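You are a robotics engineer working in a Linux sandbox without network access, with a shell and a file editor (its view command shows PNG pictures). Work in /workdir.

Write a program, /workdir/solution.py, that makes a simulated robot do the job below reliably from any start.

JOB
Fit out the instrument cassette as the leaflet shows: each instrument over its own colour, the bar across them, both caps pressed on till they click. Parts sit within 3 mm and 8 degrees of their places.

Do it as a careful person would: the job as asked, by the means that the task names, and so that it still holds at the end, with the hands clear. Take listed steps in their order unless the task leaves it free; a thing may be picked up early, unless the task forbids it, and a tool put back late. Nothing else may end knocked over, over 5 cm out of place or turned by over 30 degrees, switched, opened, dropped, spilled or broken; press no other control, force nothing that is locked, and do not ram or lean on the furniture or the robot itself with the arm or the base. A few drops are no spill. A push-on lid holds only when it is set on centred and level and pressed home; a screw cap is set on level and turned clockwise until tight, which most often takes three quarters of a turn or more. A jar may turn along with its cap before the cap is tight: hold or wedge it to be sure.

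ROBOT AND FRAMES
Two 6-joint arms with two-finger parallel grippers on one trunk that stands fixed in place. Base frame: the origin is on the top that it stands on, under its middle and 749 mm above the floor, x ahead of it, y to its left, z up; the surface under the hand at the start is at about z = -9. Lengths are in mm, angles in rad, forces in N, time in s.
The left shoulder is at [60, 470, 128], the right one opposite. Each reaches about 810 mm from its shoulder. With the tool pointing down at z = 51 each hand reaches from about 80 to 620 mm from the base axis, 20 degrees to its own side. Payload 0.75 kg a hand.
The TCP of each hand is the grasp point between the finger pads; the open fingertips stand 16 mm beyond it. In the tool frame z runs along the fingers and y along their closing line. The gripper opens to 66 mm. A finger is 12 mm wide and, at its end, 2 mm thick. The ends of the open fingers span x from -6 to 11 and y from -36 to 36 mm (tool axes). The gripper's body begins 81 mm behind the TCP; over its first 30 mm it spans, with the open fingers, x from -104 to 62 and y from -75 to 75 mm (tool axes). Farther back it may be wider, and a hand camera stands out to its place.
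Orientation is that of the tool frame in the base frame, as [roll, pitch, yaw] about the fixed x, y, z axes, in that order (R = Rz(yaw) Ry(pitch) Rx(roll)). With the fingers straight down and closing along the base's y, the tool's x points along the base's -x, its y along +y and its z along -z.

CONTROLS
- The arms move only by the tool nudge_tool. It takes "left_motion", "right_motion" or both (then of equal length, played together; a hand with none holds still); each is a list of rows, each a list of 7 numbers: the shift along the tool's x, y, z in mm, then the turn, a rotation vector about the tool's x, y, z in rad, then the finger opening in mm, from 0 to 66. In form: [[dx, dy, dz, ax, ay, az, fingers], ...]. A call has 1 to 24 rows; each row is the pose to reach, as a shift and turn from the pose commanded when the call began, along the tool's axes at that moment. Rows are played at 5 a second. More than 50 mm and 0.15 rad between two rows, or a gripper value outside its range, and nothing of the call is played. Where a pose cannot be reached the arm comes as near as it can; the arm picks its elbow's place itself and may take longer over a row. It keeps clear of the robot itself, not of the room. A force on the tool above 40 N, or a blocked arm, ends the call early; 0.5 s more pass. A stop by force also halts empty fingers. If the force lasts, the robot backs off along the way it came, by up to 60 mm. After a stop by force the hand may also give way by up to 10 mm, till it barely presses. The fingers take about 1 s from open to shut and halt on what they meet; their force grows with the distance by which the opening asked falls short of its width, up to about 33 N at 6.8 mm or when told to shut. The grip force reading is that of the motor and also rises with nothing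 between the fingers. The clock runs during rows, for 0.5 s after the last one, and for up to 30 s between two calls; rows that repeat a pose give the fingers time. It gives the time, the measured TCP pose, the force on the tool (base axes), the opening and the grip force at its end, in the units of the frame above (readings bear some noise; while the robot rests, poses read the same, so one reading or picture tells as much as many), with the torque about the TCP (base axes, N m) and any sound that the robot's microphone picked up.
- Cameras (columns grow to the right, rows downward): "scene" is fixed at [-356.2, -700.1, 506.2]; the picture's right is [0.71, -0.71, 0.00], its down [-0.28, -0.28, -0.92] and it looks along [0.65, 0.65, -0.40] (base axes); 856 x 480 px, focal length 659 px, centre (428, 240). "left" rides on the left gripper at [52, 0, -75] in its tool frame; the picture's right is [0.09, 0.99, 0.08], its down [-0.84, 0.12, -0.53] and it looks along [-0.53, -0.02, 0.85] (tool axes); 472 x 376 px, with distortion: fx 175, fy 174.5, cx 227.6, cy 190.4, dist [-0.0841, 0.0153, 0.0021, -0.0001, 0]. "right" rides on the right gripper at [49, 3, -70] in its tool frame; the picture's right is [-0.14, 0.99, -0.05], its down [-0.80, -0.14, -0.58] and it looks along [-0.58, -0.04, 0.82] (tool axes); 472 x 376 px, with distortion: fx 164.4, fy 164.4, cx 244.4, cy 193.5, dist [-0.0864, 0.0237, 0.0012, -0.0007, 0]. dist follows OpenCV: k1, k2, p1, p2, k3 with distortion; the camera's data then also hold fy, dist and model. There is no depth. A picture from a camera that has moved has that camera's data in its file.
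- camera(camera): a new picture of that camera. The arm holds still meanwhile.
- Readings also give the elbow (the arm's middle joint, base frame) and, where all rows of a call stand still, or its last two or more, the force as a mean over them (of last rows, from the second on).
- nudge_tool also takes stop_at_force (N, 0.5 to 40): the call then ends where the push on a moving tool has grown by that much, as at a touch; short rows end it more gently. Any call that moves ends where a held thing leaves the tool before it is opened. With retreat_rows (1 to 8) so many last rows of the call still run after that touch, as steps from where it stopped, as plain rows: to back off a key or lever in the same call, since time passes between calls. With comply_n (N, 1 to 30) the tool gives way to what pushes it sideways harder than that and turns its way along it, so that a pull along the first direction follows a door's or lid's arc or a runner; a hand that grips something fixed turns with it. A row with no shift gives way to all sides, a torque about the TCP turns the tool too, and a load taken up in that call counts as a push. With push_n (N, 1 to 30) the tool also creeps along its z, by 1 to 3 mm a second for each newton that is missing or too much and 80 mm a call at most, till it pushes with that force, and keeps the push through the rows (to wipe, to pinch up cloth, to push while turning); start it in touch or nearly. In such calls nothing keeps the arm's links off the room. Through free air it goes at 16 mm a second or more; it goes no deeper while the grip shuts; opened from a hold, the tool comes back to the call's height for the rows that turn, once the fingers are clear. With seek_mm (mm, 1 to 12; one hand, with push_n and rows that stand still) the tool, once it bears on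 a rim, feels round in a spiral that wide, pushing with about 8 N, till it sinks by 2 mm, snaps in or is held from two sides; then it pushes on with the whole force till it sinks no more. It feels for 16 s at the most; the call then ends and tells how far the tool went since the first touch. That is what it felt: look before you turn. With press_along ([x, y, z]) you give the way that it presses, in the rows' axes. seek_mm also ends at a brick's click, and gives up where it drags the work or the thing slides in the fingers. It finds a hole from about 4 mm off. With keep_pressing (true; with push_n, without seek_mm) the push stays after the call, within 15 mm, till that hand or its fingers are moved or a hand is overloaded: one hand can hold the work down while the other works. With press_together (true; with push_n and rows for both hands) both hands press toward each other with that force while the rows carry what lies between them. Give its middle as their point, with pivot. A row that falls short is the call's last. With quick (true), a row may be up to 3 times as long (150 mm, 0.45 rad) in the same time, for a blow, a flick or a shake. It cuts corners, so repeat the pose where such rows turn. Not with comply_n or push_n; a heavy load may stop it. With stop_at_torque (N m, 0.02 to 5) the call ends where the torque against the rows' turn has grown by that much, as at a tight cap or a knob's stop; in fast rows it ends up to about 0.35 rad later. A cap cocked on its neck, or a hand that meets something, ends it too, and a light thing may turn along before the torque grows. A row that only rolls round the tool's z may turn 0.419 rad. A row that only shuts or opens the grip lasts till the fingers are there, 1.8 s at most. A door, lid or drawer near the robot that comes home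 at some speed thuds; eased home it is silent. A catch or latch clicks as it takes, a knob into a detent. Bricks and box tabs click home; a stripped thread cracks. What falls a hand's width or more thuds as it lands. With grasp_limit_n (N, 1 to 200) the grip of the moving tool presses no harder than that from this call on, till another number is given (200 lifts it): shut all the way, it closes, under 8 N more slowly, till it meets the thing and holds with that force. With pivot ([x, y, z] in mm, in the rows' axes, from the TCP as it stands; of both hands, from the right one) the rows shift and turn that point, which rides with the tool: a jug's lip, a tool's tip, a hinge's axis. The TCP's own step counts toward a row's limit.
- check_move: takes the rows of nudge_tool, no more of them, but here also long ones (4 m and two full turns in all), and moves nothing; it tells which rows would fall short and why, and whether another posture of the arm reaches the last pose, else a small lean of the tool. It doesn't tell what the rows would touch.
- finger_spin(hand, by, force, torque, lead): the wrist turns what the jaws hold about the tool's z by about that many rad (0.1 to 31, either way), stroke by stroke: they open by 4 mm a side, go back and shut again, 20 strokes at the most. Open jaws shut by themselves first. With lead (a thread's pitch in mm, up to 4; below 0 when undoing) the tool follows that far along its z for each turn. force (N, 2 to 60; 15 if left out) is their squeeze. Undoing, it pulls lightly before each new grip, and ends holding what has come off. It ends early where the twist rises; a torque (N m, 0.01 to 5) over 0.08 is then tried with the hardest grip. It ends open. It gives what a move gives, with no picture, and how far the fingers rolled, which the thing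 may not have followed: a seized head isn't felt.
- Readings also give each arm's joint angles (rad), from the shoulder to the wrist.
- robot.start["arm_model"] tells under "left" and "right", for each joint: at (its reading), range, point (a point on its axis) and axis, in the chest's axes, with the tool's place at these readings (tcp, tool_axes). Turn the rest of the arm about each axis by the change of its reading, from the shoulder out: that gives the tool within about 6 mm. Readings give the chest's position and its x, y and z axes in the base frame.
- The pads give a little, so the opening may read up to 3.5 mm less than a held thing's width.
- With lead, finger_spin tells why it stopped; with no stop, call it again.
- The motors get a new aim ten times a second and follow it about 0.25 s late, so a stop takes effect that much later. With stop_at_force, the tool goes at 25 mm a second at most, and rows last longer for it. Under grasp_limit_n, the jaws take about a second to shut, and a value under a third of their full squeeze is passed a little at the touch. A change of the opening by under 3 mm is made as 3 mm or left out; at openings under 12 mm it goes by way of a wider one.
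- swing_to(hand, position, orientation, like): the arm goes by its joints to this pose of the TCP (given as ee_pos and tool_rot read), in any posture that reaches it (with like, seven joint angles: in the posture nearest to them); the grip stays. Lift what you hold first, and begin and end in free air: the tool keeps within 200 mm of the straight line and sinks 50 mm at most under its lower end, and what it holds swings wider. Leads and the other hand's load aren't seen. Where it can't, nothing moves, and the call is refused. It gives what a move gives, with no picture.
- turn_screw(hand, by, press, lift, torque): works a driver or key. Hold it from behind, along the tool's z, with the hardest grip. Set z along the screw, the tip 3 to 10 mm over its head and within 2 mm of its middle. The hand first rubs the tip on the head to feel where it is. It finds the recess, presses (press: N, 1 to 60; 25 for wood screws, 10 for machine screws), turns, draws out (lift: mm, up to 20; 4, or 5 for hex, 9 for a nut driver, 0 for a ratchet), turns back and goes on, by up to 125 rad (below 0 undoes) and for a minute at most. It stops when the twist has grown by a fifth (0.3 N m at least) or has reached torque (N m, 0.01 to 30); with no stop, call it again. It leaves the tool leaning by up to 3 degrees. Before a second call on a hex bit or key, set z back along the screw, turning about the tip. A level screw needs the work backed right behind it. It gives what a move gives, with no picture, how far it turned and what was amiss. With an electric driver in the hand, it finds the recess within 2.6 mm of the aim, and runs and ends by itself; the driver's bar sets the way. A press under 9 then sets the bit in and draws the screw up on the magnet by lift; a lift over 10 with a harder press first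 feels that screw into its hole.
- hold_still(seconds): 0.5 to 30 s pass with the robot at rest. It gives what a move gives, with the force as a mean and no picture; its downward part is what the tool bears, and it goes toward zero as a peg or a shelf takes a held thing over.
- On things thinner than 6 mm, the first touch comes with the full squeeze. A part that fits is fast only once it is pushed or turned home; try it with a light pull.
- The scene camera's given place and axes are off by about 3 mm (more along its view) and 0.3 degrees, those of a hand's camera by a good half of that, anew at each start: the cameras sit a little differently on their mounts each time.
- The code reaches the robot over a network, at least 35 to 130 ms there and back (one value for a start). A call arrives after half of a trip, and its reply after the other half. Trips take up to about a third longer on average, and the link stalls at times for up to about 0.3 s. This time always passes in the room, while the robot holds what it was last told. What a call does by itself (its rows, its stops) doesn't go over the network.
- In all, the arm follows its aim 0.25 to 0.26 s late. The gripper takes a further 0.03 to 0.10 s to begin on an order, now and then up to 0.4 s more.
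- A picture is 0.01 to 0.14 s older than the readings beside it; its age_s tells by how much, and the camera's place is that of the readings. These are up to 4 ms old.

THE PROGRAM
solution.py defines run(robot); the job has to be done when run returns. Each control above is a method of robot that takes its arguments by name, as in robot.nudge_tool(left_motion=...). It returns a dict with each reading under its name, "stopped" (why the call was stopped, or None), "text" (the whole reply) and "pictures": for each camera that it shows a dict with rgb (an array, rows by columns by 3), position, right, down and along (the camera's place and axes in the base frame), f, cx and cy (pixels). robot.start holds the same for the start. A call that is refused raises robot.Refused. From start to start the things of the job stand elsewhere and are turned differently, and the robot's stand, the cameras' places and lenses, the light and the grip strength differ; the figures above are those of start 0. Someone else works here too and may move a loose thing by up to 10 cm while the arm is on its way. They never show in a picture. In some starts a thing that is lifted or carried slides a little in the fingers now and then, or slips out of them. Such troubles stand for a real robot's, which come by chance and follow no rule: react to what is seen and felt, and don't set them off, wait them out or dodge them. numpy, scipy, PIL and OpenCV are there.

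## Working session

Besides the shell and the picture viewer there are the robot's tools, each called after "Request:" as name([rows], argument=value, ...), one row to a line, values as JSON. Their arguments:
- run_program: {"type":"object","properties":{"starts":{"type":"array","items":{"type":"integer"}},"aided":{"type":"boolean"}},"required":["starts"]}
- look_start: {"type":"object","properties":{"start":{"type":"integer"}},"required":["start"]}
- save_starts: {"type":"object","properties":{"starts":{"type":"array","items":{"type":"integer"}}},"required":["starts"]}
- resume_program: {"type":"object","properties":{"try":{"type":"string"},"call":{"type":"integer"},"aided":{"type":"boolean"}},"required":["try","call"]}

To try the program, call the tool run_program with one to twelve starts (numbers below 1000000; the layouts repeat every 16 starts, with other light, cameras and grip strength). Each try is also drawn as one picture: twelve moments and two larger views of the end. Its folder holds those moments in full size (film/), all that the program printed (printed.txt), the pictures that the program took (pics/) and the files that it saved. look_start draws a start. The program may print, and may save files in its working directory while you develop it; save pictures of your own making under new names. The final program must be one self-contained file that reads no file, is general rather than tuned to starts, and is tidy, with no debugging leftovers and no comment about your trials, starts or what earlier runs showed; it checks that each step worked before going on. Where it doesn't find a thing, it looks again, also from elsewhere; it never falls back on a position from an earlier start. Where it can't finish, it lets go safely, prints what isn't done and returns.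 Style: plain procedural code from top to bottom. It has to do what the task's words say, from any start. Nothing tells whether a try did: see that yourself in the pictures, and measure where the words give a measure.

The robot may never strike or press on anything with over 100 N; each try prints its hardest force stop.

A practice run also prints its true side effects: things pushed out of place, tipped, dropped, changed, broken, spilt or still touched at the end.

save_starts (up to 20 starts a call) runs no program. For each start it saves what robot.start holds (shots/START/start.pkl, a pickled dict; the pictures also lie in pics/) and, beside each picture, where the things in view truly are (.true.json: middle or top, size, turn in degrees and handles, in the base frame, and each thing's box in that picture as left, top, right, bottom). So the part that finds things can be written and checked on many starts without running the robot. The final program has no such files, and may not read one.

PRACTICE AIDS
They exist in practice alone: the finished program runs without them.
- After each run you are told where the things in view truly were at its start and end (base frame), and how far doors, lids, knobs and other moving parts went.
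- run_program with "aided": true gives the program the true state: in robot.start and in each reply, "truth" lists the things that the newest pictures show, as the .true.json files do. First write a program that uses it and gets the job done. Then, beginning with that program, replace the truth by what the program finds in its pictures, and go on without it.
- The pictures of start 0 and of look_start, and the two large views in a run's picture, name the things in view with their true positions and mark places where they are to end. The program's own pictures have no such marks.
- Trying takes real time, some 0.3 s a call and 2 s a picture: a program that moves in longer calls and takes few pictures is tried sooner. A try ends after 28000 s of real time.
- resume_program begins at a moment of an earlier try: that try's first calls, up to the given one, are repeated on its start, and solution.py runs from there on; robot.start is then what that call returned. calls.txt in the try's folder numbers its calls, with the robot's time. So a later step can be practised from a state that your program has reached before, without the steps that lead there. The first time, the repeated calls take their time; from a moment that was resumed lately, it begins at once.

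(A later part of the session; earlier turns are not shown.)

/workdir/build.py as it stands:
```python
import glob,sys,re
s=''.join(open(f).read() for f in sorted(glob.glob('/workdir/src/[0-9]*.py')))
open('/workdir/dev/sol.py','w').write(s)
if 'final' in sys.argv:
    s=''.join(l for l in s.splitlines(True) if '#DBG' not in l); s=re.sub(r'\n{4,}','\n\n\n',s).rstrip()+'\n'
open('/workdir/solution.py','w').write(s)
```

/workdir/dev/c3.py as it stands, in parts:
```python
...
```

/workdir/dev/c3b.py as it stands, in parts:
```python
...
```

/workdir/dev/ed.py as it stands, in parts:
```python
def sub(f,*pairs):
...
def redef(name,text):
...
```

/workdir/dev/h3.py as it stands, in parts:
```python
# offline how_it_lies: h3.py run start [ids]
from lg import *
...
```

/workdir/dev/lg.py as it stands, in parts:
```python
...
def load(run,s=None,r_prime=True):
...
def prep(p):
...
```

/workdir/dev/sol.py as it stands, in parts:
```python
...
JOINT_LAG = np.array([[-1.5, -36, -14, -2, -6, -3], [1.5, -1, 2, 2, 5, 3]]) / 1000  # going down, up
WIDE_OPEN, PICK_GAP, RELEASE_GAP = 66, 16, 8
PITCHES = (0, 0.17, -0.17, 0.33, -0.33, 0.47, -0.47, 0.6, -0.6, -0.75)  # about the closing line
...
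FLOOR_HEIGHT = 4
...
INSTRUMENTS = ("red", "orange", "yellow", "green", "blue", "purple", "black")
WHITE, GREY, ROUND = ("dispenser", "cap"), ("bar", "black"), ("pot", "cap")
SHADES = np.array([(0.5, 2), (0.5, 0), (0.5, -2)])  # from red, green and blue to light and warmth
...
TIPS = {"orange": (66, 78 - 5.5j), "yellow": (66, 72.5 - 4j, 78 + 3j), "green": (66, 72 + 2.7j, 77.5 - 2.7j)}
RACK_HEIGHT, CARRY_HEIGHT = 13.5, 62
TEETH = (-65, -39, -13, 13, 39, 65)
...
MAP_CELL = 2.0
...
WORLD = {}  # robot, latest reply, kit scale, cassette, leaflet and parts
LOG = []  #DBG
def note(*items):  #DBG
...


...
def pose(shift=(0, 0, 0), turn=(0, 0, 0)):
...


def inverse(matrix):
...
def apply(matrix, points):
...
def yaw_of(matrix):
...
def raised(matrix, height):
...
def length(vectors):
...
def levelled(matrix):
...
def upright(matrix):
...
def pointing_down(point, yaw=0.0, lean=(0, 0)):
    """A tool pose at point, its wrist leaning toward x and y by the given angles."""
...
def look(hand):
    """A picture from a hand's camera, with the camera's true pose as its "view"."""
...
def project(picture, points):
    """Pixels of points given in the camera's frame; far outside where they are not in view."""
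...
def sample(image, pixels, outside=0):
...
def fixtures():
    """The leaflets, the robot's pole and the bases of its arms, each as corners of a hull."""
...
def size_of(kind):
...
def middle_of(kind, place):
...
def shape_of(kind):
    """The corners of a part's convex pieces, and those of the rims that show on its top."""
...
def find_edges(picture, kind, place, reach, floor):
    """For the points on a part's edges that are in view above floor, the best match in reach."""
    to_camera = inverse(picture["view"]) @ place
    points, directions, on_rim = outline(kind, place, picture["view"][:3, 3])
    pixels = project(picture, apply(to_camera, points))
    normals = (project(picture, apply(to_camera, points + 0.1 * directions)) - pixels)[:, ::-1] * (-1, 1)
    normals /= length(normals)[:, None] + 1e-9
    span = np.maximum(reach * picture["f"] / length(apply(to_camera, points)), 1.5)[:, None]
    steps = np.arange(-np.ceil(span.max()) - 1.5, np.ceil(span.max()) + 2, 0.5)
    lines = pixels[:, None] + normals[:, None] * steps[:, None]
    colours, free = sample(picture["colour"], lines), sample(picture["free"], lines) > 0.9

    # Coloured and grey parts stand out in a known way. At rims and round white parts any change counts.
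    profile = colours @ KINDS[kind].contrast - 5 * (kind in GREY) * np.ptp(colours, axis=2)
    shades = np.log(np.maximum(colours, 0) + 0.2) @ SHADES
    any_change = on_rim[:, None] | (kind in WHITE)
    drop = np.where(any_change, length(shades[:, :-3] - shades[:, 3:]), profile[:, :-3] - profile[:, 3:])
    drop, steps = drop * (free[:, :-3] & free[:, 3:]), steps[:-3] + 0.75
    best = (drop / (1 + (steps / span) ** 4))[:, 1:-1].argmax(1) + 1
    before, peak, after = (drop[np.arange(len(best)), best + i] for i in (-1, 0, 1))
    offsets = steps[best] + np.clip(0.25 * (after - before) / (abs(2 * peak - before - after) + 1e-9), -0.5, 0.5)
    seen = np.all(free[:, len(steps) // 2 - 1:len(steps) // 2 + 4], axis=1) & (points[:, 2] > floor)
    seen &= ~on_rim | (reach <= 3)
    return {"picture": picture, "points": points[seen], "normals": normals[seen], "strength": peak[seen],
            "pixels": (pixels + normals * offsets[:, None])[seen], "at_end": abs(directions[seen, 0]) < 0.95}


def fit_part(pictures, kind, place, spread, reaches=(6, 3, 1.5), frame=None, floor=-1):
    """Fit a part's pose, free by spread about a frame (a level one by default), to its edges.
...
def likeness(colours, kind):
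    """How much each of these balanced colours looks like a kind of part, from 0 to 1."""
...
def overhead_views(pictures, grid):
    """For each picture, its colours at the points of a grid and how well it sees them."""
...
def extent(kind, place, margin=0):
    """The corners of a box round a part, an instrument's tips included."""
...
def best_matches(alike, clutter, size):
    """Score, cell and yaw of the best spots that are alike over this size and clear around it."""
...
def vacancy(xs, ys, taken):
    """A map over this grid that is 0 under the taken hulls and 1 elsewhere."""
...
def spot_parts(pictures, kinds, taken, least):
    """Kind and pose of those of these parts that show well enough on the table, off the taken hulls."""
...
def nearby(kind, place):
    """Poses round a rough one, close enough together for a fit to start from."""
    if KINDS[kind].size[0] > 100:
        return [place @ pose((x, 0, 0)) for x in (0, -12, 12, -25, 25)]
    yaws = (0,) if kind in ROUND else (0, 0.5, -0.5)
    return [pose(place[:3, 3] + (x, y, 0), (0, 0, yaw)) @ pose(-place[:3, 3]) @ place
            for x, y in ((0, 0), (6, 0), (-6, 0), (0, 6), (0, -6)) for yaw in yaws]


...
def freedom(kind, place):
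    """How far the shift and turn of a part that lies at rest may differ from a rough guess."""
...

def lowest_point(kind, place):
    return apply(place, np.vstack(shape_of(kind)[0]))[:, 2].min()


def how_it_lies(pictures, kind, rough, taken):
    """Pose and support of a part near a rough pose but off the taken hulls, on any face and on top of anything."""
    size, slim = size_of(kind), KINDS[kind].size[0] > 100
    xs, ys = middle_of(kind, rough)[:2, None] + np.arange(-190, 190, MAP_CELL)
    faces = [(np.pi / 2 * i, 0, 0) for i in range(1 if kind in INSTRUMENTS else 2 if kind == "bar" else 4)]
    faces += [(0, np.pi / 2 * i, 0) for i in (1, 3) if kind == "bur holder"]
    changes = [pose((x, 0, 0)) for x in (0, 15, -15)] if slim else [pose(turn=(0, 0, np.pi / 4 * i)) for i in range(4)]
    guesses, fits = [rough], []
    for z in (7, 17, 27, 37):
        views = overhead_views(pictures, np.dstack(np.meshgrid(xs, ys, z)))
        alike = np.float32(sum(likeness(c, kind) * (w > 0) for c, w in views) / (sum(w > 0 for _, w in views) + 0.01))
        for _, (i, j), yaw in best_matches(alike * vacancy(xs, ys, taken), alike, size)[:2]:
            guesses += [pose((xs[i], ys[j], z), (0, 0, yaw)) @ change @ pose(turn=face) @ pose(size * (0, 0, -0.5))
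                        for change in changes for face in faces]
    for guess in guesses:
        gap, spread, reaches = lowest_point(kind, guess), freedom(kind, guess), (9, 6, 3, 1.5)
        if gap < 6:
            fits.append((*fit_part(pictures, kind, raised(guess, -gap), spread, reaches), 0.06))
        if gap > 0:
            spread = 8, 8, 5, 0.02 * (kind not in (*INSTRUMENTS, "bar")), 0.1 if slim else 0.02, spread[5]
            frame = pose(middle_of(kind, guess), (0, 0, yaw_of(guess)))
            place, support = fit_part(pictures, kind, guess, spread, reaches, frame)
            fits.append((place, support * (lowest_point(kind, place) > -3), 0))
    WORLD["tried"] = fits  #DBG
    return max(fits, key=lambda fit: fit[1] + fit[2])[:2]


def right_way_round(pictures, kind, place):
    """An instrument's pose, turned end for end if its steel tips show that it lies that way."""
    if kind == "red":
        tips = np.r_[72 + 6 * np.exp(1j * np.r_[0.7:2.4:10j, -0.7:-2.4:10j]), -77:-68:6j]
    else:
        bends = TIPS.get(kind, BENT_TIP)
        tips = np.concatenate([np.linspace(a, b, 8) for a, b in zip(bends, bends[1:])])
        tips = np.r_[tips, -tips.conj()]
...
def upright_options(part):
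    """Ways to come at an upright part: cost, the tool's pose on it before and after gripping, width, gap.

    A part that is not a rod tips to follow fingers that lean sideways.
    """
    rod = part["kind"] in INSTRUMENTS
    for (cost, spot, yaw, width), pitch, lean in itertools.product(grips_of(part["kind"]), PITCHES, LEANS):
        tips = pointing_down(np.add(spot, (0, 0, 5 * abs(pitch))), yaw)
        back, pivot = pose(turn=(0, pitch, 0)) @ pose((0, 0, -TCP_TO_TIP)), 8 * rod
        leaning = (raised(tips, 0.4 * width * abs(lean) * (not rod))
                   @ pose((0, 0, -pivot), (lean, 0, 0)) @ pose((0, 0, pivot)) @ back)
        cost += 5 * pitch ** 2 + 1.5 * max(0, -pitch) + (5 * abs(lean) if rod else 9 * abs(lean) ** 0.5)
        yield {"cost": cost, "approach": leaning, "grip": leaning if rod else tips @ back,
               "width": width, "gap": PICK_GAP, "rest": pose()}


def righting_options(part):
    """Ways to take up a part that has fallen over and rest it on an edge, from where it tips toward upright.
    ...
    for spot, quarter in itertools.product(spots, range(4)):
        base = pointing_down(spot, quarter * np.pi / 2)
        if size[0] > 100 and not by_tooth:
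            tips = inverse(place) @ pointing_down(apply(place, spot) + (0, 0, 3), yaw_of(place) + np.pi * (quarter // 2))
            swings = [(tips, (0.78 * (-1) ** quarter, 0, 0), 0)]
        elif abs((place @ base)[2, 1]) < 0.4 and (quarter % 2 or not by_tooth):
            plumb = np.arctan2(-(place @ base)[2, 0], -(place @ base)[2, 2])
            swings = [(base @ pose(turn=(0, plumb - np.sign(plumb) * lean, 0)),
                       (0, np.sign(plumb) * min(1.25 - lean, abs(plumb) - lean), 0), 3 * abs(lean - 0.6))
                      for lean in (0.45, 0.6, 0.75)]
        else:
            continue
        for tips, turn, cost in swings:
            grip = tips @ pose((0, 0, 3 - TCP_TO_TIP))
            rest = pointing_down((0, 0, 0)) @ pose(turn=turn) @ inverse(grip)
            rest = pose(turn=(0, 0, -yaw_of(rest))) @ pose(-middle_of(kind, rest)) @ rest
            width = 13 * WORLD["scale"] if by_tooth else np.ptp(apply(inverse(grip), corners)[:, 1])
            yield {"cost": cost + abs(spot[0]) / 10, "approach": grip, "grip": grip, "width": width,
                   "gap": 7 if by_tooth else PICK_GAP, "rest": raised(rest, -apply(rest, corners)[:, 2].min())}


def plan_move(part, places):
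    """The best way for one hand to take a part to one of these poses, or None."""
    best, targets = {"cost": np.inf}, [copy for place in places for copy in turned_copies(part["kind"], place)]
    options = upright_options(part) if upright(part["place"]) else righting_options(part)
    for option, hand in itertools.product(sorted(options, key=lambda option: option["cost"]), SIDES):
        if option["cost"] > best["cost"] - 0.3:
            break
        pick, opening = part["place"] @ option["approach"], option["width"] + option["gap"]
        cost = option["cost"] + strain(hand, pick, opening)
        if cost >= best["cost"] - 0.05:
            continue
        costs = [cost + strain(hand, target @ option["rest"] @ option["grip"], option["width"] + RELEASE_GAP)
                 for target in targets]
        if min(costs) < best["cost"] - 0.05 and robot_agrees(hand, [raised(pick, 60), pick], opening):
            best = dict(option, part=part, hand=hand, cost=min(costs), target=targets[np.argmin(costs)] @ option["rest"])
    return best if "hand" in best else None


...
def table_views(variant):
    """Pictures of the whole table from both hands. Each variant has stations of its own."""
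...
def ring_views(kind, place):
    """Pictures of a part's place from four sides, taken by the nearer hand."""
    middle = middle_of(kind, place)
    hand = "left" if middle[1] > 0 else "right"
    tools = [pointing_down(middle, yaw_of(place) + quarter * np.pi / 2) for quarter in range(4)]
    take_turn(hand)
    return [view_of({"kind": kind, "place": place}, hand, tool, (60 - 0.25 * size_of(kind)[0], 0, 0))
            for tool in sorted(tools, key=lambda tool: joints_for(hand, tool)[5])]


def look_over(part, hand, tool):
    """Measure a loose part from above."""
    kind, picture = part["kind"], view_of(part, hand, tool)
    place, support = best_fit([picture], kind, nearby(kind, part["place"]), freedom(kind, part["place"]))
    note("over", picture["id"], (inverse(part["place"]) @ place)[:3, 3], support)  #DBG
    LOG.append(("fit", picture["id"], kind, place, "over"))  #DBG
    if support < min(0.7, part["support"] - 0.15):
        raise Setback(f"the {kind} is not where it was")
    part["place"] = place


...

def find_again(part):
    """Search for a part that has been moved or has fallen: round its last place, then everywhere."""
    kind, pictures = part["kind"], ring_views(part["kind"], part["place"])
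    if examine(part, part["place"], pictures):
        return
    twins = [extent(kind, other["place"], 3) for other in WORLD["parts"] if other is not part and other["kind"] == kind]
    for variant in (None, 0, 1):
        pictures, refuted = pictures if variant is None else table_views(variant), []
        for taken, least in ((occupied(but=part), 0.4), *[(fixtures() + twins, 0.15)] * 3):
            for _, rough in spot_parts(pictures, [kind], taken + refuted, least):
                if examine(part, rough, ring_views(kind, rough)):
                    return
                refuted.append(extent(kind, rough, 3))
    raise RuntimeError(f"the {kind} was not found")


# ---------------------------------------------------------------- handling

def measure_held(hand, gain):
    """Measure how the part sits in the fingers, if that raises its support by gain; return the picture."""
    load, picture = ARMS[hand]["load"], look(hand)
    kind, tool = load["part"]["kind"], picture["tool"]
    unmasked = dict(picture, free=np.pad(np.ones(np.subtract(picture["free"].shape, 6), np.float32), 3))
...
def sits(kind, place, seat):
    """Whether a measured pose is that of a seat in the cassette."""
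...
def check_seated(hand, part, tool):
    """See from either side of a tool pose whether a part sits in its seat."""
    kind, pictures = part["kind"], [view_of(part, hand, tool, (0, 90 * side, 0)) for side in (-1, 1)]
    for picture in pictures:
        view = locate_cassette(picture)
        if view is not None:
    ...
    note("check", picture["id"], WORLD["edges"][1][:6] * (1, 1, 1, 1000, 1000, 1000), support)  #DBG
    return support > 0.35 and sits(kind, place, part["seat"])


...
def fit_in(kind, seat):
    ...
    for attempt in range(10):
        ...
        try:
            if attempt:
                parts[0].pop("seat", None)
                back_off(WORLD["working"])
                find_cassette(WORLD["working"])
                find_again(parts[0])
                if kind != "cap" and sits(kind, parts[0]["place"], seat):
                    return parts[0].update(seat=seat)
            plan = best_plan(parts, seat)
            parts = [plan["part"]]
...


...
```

View /workdir/v/a.png

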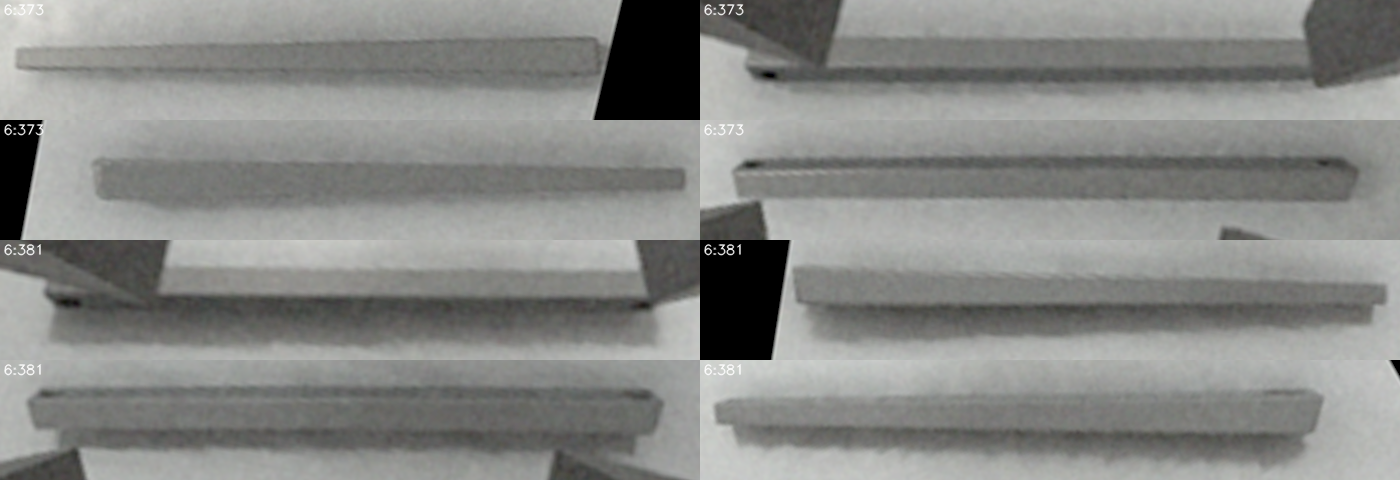

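```bash
cd /workdir && python3 - <<'E'
import sys; sys.path.insert(0,'/workdir/dev')
from ed import *
redef('lowest_point','''
def lowest_point(kind, place):
    return apply(place, np.vstack(shape_of(kind)[0]))[:, 2].min()


def tumbled(kind, place, quarters):
    """A pose turned about the part's middle by so many quarter turns about its x and y axes."""
    middle = pose(size_of(kind) * (0, 0, 0.5))
    return place @ middle @ pose(turn=np.pi / 2 * np.r_[quarters, 0]) @ inverse(middle)


def fit_at_rest(pictures, kind, guesses):
    """The best pose and its support near these guesses, on the table or else on top of something."""
    fits, reaches = [], (9, 6, 3, 1.5)
    for guess in guesses:
        gap, spread = lowest_point(kind, guess), freedom(kind, guess)
        if gap < 6:
            fits.append((*fit_part(pictures, kind, raised(guess, -gap), spread, reaches), 0.06))
        if gap > 0:
            roll, pitch = 0.02 * (kind not in (*INSTRUMENTS, "bar")), 0.1 if kind in LONG else 0.02
            frame = pose(middle_of(kind, guess), (0, 0, yaw_of(guess)))
            place, support = fit_part(pictures, kind, guess, (8, 8, 5, roll, pitch, spread[5]), reaches, frame)
            fits.append((place, support * (lowest_point(kind, place) > -3), 0))
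    return max(fits, key=lambda fit: fit[1] + fit[2])[:2]


def mark_contrast(pictures, kind, place):
    """How clearly the hole, ring or burs that mark one face of a part show where this pose has them."""
    mark, contrasts = np.multiply(MARKS[kind], WORLD["scale"]), []
    for picture in pictures:
        eye = apply(inverse(place), picture["view"][:3, 3]) - mark
        across = (1, 0, 0) if kind == "bur holder" else np.cross(eye, (0, 0, 1)) / length(eye[:2])
        line = mark + np.outer(np.linspace(-0.38, 0.38, 21) * size_of(kind)[1], across)
        pixels = project(picture, apply(inverse(picture["view"]) @ place, line[None]))
        if eye[2] * np.sign(mark[2] - 1) > 0.25 * length(eye) and sample(picture["free"], pixels).min() > 0.9:
            contrasts.append(np.ptp(np.log(np.maximum(sample(picture["colour"], pixels).mean(2), 0) + 0.1)))
    return np.mean(contrasts) if contrasts else 0.3 * (kind not in ("bar", "bur holder"))
''')
redef('how_it_lies','''
def how_it_lies(pictures, kind, rough, taken):
    """Pose and support of a part near a rough pose but off the taken hulls, on any face and on top of anything."""
    xs, ys = middle_of(kind, rough)[:2, None] + np.arange(-190, 190, MAP_CELL)
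    size, guesses = size_of(kind), [levelled(rough)]
    changes = [pose((x, 0, 0)) for x in (0, 15, -15)] if kind in LONG else [pose(turn=(0, 0, 0.8 * i)) for i in range(4)]
    faces = [(0, 0), (1, 0), (2, 0), (3, 0)] if kind == "comb" else [(0, 0), (1, 0), (0, 1)]
    faces = faces[:1 if kind in INSTRUMENTS else None if kind in ("comb", "bur holder") else 2]
    for z in (7, 17, 27, 37):
        views = overhead_views(pictures, np.dstack(np.meshgrid(xs, ys, z)))
        alike = np.float32(sum(likeness(c, kind) * (w > 0) for c, w in views) / (sum(w > 0 for _, w in views) + 0.01))
        for _, (i, j), yaw in best_matches(alike * vacancy(xs, ys, taken), alike, size)[:2]:
            place = pose((xs[i], ys[j], z - size[2] / 2), (0, 0, yaw))
            guesses += [tumbled(kind, place @ change, face) for change in changes for face in faces]
    place, support = fit_at_rest(pictures, kind, guesses)
    if kind not in MARKS:
        return place, support

    # Several faces give much the same outline; the marked one tells them apart.
    turns = [(0, 0), (2, 0), (1, 0), (3, 0), (0, 1), (0, 3)][:{"bar": 4, "dispenser": 6}.get(kind, 2)]
    place = max((tumbled(kind, place, turn) for turn in turns), key=lambda copy: mark_contrast(pictures, kind, copy))
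    return fit_at_rest(pictures, kind, [place])[0], support
''')
sub('00','''WHITE, GREY, ROUND =''','''LONG = ("comb", "bar", *INSTRUMENTS)
WHITE, GREY, ROUND =''','''RACK_HEIGHT, CARRY''','''# Where a hole, a ring or the burs mark one face of a part.
MARKS = {"bar": (104, 0, 11.4), "bur holder": (0, 0, 33.5), "cap": (0, 0, 0), "dispenser": (0, 0, 31.3), "pot": (0, 0, 33)}
RACK_HEIGHT, CARRY''')
sub('60','KINDS[kind].size[0] > 100','kind in LONG'); sub('70','KINDS[kind].size[0] > 100','kind in LONG'); sub('65','size[0] > 100','kind in LONG')
sub('68','(60 - 0.25 * size_of','(100 - 0.25 * size_of','min(0.7, part["support"] - 0.15)','min(0.7, part["support"] - 0.15 - 0.15 * (not upright(place)))')
redef('examine','''
def examine(kind, rough, taken):
    """Pose, support and pictures of a part near a rough pose; one that lies well off it gets a second look."""
    for _ in range(2):
        pictures = ring_views(kind, rough)
        place, support = how_it_lies(pictures, kind, rough, taken)
        note("lies", pictures[0]["id"], place[:3, 3], place[2, :3], support)  #DBG
        LOG.extend(("fit", picture["id"], kind, place, "lies", rough) for picture in pictures)  #DBG
        if support < 0.4 or length(place[:3, 3] - rough[:3, 3]) < (120 if support > 0.85 else 60):
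            break
        rough = place
    return place, support, pictures


def sightings(kind, last, taken):
    """Rough poses at which a part may lie: its last one, then whatever looks like it on the table."""
    yield last
    for variant in (0, 1):
        pictures, refuted = table_views(variant), []
        for _ in range(3):
            for _, rough in spot_parts(pictures, [kind], taken + refuted, 0.15):
                yield rough
                refuted.append(extent(kind, rough, 3))
''')
redef('find_again','''
def find_again(part):
    """Search for a part that has been moved or has fallen, and note how it lies; whether it sits in its seat."""
    kind, last, seat, finds = part["kind"], part["place"], part.pop("seat", None), []
    taken = fixtures() + [extent(other["kind"], other["place"]) for other in WORLD["parts"]
                          if other is not part and (other["kind"] == kind or other["kind"] in WHITE and kind in WHITE)]
    for rough in sightings(kind, last, taken):
        finds.append(examine(kind, rough, taken))
        place, support, pictures = max(finds, key=lambda find: find[1])
        if support > (0.5 if seat is not None and length(place[:3, 3] - last[:3, 3]) < 25 else 0.75 - 0.1 * (kind == "bar")):
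            break
    if support < 0.5:
        raise RuntimeError(f"the {kind} was not found")
    if kind in INSTRUMENTS and length(place[:3, 3] - last[:3, 3]) > 25:
        place = right_way_round(pictures, kind, place)
    elif kind in INSTRUMENTS and place[:3, 0] @ last[:3, 0] < 0:
        place = place @ pose(turn=(0, 0, np.pi))
    part.update(place=place, support=support)
    if seat is not None and kind != "cap" and sits(kind, place, seat):
        part["seat"] = seat
    return "seat" in part
''')
sub('90','''                parts[0].pop("seat", None)
''','','''                find_again(parts[0])
                if kind != "cap" and sits(kind, parts[0]["place"], seat):
                    return parts[0].update(seat=seat)
''','''                if find_again(parts[0]):
                    return
''')
E
python3 build.py; cd dev; (python3 h3.py 23 3 215 219 227 235 243 258 284 291 349 361 415 > /tmp/o3 2>&1 &) ; python3 h3.py 23 6 272 280 295 307 321 336 350 358 373 381 388 395 > /tmp/o6 2>&1; sleep 5; cat /tmp/o3 /tmp/o6
```

```text
215 disp d152 z20 tilt22 s0.54 was 0.04 | ([-1, 0, 1], 90) 4s
219 disp d52 z22 tilt92 s0.64 was 0.6 | ([-1, 1, -1], 90) 4s
227 bur  d25 z10 tilt89 s0.92 was 0.94 | ([1, -5, 0], 90) 3s
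235 bur  d29 z11 tilt91 s0.89 was 0.89 | ([4, -2, -1], 90) 2s
243 bur  d7 z13 tilt0 s0.95 was 0.95 | ([-1, 1, 6], 0) 2s
258 pot d176 z15 tilt87 s0.91 was 0.02 | ([-5, 0, 3], 90) 3s
284 bar d79 z5 tilt0 s0.92 was 0.8 | ([-1, 1, 0], 0) 5s
291 bar d5 z5 tilt0 s0.70 was 0.72 | ([-1, 0, 0], 0) 6s
349 cap d79 z7 tilt0 s0.89 was 0.04 | ([-1, 1, 0], 0) 3s
361 cap d183 z10 tilt95 s0.87 was 0.51 | ([-1, 1, -1], 90) 3s
415 cap d0 z9 tilt90 s0.89 was 0.88 | ([-2, 0, -1], 90) 3s
272 disp d32 z13 tilt87 s0.83 was 0.91 | ([-4, -1, -1], 90) 4s
280 disp d2 z15 tilt0 s0.94 was 0.96 | ([-3, -1, 0], 0) 3s
295 bur  d76 z10 tilt90 s0.85 was 0. | ([2, -3, 0], 90) 4s
307 bur  d23 z11 tilt90 s0.84 was 0.88 | ([0, -6, -1], 90) 2s
321 bur  d2 z13 tilt0 s0.92 was 0.93 | ([-4, -1, 5], 0) 2s
336 pot d34 z15 tilt180 s0.71 was 0.86 | ([-4, -2, 1], 180) 4s
350 pot d7 z13 tilt89 s0.89 was 0.96 | ([-4, -1, 0], 90) 3s
358 pot d4 z15 tilt0 s0.90 was 0.91 | ([-4, -2, 0], 0) 4s
373 bar d11 z7 tilt90 s0.89 was 0.88 | ([-4, -1, -1], 90) 6s
381 bar d7 z7 tilt90 s0.53 was 0.58 | ([-6, 0, -1], 90) 6s
388 bar d2 z7 tilt90 s0.56 was 0.54 | ([-7, 0, -1], 90) 6s
395 bar d13 z7 tilt90 s0.53 was 0.59 | ([-9, -1, 0], 90) 6s
```

```bash
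cd /workdir && python3 - <<'E'
import sys; sys.path.insert(0,'/workdir/dev')
from ed import *
sub('60','''    return fit_at_rest(pictures, kind, [place])[0], support
''','''    place, again = fit_at_rest(pictures, kind, [place])
    return place, max(support, again)
''','''def lowest_point(kind, place):
    return apply(place, np.vstack(shape_of(kind)[0]))[:, 2].min()
''','''def off_ground(kind, place):
    """How high a part's lowest point is above the table or the cassette's floor."""
    inside = np.all(abs(middle_of(kind, inverse(WORLD["cassette"]) @ place)[:2]) < (144, 89))
    return apply(place, np.vstack(shape_of(kind)[0]))[:, 2].min() - FLOOR_HEIGHT * inside
''','lowest_point(','off_ground(','on the table or else on top','on the ground or else on top')
sub('00','WIDE_OPEN, PICK_GAP, RELEASE_GAP = 66, 16, 8','WIDE_OPEN, PICK_GAP, NARROW_GAP, RELEASE_GAP = 66, 16, 7, 8')
sub('65','''        tips = pointing_down(np.add(spot, (0, 0, 5 * abs(pitch))), yaw)
''','''        tips = pointing_down(np.add(spot, (0, 0, 5 * abs(pitch) + max(0, 1 - apply(part["place"], spot)[2]))), yaw)
''','''min(1.25 - lean, abs(plumb) - lean), 0), 3 * abs(lean - 0.6))
                      for lean in (0.45, 0.6, 0.75)]''','''min(1.25 - lean, abs(plumb) - lean, 0.8), 0), 20 * (lean - 0.6) ** 2)
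                      for lean in (0, 0.25, 0.45, 0.6, 0.75)]''','"gap": 7 if','"gap": NARROW_GAP if',
'''    options = upright_options(part) if upright(part["place"]) else righting_options(part)
''','''    options = list(upright_options(part) if upright(part["place"]) else righting_options(part))
    options += [dict(option, gap=NARROW_GAP, cost=option["cost"] + 3) for option in options]
''')
E
python3 build.py; cd dev; cat g1.py; sed -i 's/F=spot_parts(S,list(KINDS)+\[.comb.,.cap.\],.*/WORLD["parts"]=[]; F=spot_parts(S,list(KINDS)+["comb","cap"],occupied(),.45)/' c3b.py; (python3 c3b.py 0 > /tmp/o3 2>&1 &); python3 c3b.py 1 > /tmp/o6 2>&1; sleep 8; cat /tmp/o3 /tmp/o6 | cut -c1-250
```

```text
from f5 import *
L,P=setup(19,8); S={k:s for k,s in leaflet_steps(INSTRUMENTS)}
for k,face,z in (('comb',(1.571,0,0),6.65),('comb',(3.14,0,0),10.2),('bar',(1.571,0,0),7.7),('cap',(1.571,0,0),9.7),('cap',(3.14,0,0),7.8),('pot',(-1.571,0,0),14),('bur holder',(0,1.571,0),17.6),('dispenser',(1.571,0,0),13.2)):
    p=[p for p in WORLD['parts'] if p['kind']==k][0]; p['place']=pose((*p['place'][:2,3],z),(0,0,.4))@pose(turn=face)@pose(size_of(k)*(0,0,-.5))
    t0=time.time(); b=plan_step(p,S[k])
    if not b: print(k,'none'); continue
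    pk=p['place']@b['approach']; pt=b['target']@b['grip']
    print(k,'%.1fs'%(time.time()-t0),b['hand'],round(b['cost'],1),'w%.1f'%b['width'],'pick',tips_of(pk)-middle_of(k,p['place'])*(1,1,0),pk[2,:3],'put',tips_of(pt).round(),pt[2,:3],'up',b['target'][2,:3])
0 15 err 2 bar .87 .31@659,-460 | bla .85 .41@381,174 .32@336,-489 | dis .85 .38@371,-541
3 15 err 2 bar .88 .31@355,209 | bla .87 .36@492,593 .34@419,656
9 14 err 10 ora .93 .37@355,228 | bar .42 .38@381,159 .34@690,-473 | bla .88 .51@423,151 .38@353,-489 | dis .89 .35@509,358 .34@158,-535 | cap .80 .43@149,-555
11 15 err 2 hol .81 .44@622,-220 | bar .71 .37@539,625 .35@162,-464 | bla .91 .49@378,448 .49@387,223 | pot .63 | dis .79 .35@592,714 | cap .74
14 15 err 5 bar .61 .40@370,-560 .39@423,257 | bla .93 .54@428,249 .42@441,455 | dis .76 .61@510,-265 | cap .58 .35@533,-262
5 15 err 10 bar .72 .40@339,-535 | bla .85 .44@357,-536 .41@400,236 | pot .75 .61@593,-152 | dis .81 .38@289,-545 .35@193,-537 | cap .81 .49@343,-553 .40@314,-553
8 15 err 9 ora .92 .42@383,424 | bar .71 .45@452,67 .35@171,-469 | bla .87 .38@451,66 .38@153,-254 | dis .86 .33@588,358
1 15 err 7 bar .64 | bla .88 .39@385,-556 .34@176,504 | cap .67
4 15 err 3 bla .88 .33@152,-42 .33@454,-12 | cap .78 .40@523,-513 .35@520,-558
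10 15 err 2 hol .66 .57@42,-128 .38@41,-128 | bar .77 .47@463,49 .41@165,464 | bla .72 .51@170,452 .42@457,100 | dis .86 .37@404,252 | cap .78 .42@449,-572 .33@694,221
12 15 err 12 bar .51 .34@166,468 .32@369,223 | bla .86 .44@307,222 .41@176,480 | pot .73 | dis .69 | cap .78 .40@68,-330
2 15 err 5 red .96 .38@417,-566 | bar .76 .56@364,-541 .32@394,154 | bla .80 .41@396,-533 .38@340,-538 | dis .86 .40@479,-547 .36@374,-546 | cap .86 .50@471,-541 .48@411,-551
7 15 err 8 bla .84 .49@441,-548 .48@367,250 | pot .84 .44@489,-97 | dis .61 | cap .66
6 15 err 6 hol .82 .53@161,12 | bar .78 .37@162,-468 .36@447,37 | bla .63 .39@461,682 .38@470,589
```

```bash
cd /workdir/dev; cat g3.py; cat > h7.py <<'E'
# bar/black support on table + in seat for greyness dead zones
from lg import *
import re,inspect
src=inspect.getsource(sol.find_edges)
V=['5 * (kind in GREY) * np.ptp(colours, axis=2)']+['%s * (kind in GREY) * np.maximum(np.ptp(colours, axis=2), %s)'%a for a in ((0,0),(5,.1),(5,.15),(5,.2),(8,.2))]
for r,s in [(19,2),(19,5),(19,7),(19,8),(22,4),(22,5),(22,7),(22,8),(23,3),(23,6)]+[(18,x) for x in range(16)]:
    try: L,P=load(r,s)
    except IndexError: continue
    F={}
    for e in L:
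        if e[0]=='fit' and e[2] in GREY and e[4] in('over','near','check'): F.setdefault((e[2],e[4]),e)
    o=[]
    for (k,w),e in sorted(F.items()):
        if k=='black' and w!='check': continue
        p=prep(P[e[1]]); o.append(k[:3]+' '+w[0])
        for v in V:
            exec(src.replace(V[0],v),sol.__dict__); o.append('%2.0f'%(99*fit_part([p],k,e[3],(3,3,.3,0,0,.02))[1]))
        o.append('|')
    print(r,s,*o)
E
python3 h7.py
```

```text
from lg import *
import os
if not os.path.exists('chk.pkl'):
  D=[]
  for r,s in ((22,4),(22,5),(22,7),(22,8),(19,1),(19,2),(19,4),(19,5),(19,7),(18,0),(18,3)):
    L,P=load(r,s); last=None
    for e in L:
        if e[0]=='fit' and e[4] in ('check','held'):
            p=prep(P[e[1]]); v=locate_cassette(p)
            if v is not None and e[4]=='held': WORLD['cassette']=p['view']@inverse(v)
            if e[4]=='check':
                p=dict(p,view=v if v is not None else inverse(WORLD['cassette'])@p['view'])
                if last and last[0]==e[2] and last[1]['id']==e[1]-1:
                    rel=inverse(WORLD['cassette'])@e[3]; S=[c for k,t in leaflet_steps(INSTRUMENTS) if k==e[2] for c in turned_copies(k,t)]
                    D.append((r,s,e[2],WORLD['scale'],[last[1],p],min(S,key=lambda t:length((t-rel).ravel()))))
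                last=(e[2],p)
  pickle.dump(D,open('chk.pkl','wb'))
D=pickle.load(open('chk.pkl','rb'))
def ev(k):
    X=[]
    for r,s,kind,WORLD['scale'],pics,seat in D:
        if kind==k:
            pl,sup=fit_part(pics,kind,seat,(3,3,4,0.005*(kind not in INSTRUMENTS),.03,.05*(kind not in ROUND)),frame=raised(seat,.8*size_of(kind)[2]),floor=entry_height(kind) if seat[2,3]<1 else -1)
            X.append([*WORLD['edges'][1][:6]*(1,1,1,1e3,1e3,1e3),sup*100])
    X=np.array(X); return ' '.join('%.1f..%.1f'%(a,b) for a,b in zip(X.min(0),X.max(0)))+' mean %d'%X[:,6].mean()
if __name__=='__main__':
  for k,C in (('bar',[((-1,-1,-.5),0),((-1,-1,-.5),3),((-1,-1,-.5),5),((-.6,-.6,-.6),4)]),('black',[((-3,0,1.5),0),((-.5,-.5,-.5),3),((-1,-1,-.5),3),((-1,-1,-1),5)])):
    for c,g in C:
        KINDS[k]=KINDS[k]._replace(contrast=c); GREYNESS[k]=g; print(k,c,g,ev(k))
  for k in KINDS: print(k,ev(k))
19 2 bar c 61 46 57 56 56 56 | bar n 96 97 97 97 97 97 | bar o 81 86 86 86 86 86 | bla c 62 61 61 61 61 58 |
19 5 bar c 69 57 69 65 58 59 | bar n 82 84 84 84 84 84 | bar o 92 86 86 86 86 86 | bla c 61 52 58 54 50 50 |
19 7 bar n 79 79 79 79 79 79 | bar o 82 86 86 86 86 86 | bla c 78 74 77 73 66 60 |
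19 8 bar c 57 48 60 56 56 56 | bar n 84 85 85 85 85 85 | bar o 78 79 79 79 79 79 | bla c 79 79 79 79 79 79 |
22 4 bar c 49 31 43 41 36 36 | bar n 88 93 93 93 93 93 | bar o 91 93 93 93 93 93 | bla c 86 86 83 86 86 86 |
22 5 bar c 66 52 61 60 57 58 | bar n 88 90 90 90 90 90 | bar o 88 83 83 83 83 83 | bla c 71 66 74 68 64 67 |
22 7 bar c 64 56 63 57 53 50 | bar n 81 81 81 81 81 81 | bar o 84 85 85 85 85 85 | bla c 75 73 71 70 66 66 |
22 8 bar c 57 47 52 53 49 50 | bar n  3  2  2  2  2  2 | bar o 72 75 75 75 75 75 | bla c 72 68 69 66 66 66 |
23 3 bar n 97 97 97 97 97 97 | bar o 94 92 92 92 92 92 | bla c 82 71 71 71 70 70 |
23 6 bar n 83 90 90 90 90 90 | bar o 91 93 93 93 93 93 | bla c 64 61 63 61 60 60 |
18 0 bar c 63 51 62 59 51 50 | bar n 92 94 94 94 94 94 | bar o 83 83 83 83 83 83 | bla c 89 89 89 89 87 89 |
18 3 bar o 59 58 58 58 58 58 | bla c 77 76 77 74 73 72 |
```

```bash
cd /workdir && python3 - <<'E'
import sys; sys.path.insert(0,'/workdir/dev')
from ed import *
sub('55','5 * (kind in GREY) * np.ptp(colours, axis=2)','5 * (kind in GREY) * np.maximum(np.ptp(colours, axis=2), 0.1)')
sub('70','return support > 0.35 and','return support > 0.5 - 0.15 * (kind == "bar") and')
E
python3 build.py; cd dev; python3 g1.py;  (python3 c3b.py 0 > /tmp/o3 2>&1 &); python3 c3b.py 1 > /tmp/o6 2>&1; sleep 8; cat /tmp/o3 /tmp/o6 | grep -o "^[0-9]* [0-9]* err [0-9]*\|bar [^|]*" | tr '\n' ' '
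```

```text
comb 0.2s right 31.4 w12.8 pick [13.54  0.79  4.17] [-0.56  0.   -0.83] put [196. -93.  15.] [ 0.61  0.   -0.8 ] up [0.   0.32 0.95]
comb 0.4s left 34.0 w13.1 pick [ 0.  -0.  10.2] [-0. -0. -1.] put [160.  60.  12.] [-0.   -0.7  -0.71] up [-0.    0.7  -0.71]
bar 0.3s right 39.2 w11.2 pick [0.  0.  7.7] [-0.  0. -1.] put [ 340. -320.    9.] [ 0.   -0.7  -0.71] up [0.   0.71 0.7 ]
cap 1.4s left 37.7 w19.3 pick [-0.66  1.56  7.22] [ 0.56 -0.   -0.83] put [178. -61.   8.] [-0.61  0.   -0.8 ] up [0.   0.32 0.95]
cap 0.4s left 30.3 w19.3 pick [1.56 0.66 5.32] [ 0.56  0.   -0.83] put [178. -61.   9.] [-0.61  0.   -0.8 ] up [-0.95  0.   -0.32]
pot 0.7s right 30.0 w27.5 pick [ 0.66 -1.56 11.52] [-0.56  0.   -0.83] put [199. -78.  17.] [ 0.61 -0.   -0.8 ] up [-0.   -0.32  0.95]
bur holder 0.2s right 30.5 w20.2 pick [-1.2  -0.51 14.9 ] [ 0.43  0.   -0.9 ] put [178. -78.  16.] [-0.72  0.   -0.7 ] up [-0.32  0.    0.95]
dispenser 0.1s right 30.1 w26.1 pick [-0.66  1.56 10.72] [-0.56  0.   -0.83] put [159. -79.  16.] [ 0.61  0.   -0.8 ] up [0.   0.32 0.95]
0 15 err 2 bar .86 .37@578,547 .32@665,-425  3 15 err 2 bar .88 .36@459,84  9 15 err 10 bar .56 .39@380,159  11 15 err 2 bar .71 .36@538,625 .33@369,223  14 15 err 5 bar .66 .46@369,-560 .42@424,257  5 15 err 10 bar .73 .41@284,-537  8 15 err 9 bar .76 .46@452,67 .35@171,-469  1 15 err 7 bar .54  4 15 err 3 10 15 err 2 bar .81 .48@464,64 .32@374,183  12 15 err 7 bar .65 .33@167,468 .31@369,223  2 15 err 5 bar .76 .55@365,-541  7 15 err 8 6 15 err 6 bar .81 .47@449,96  
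```

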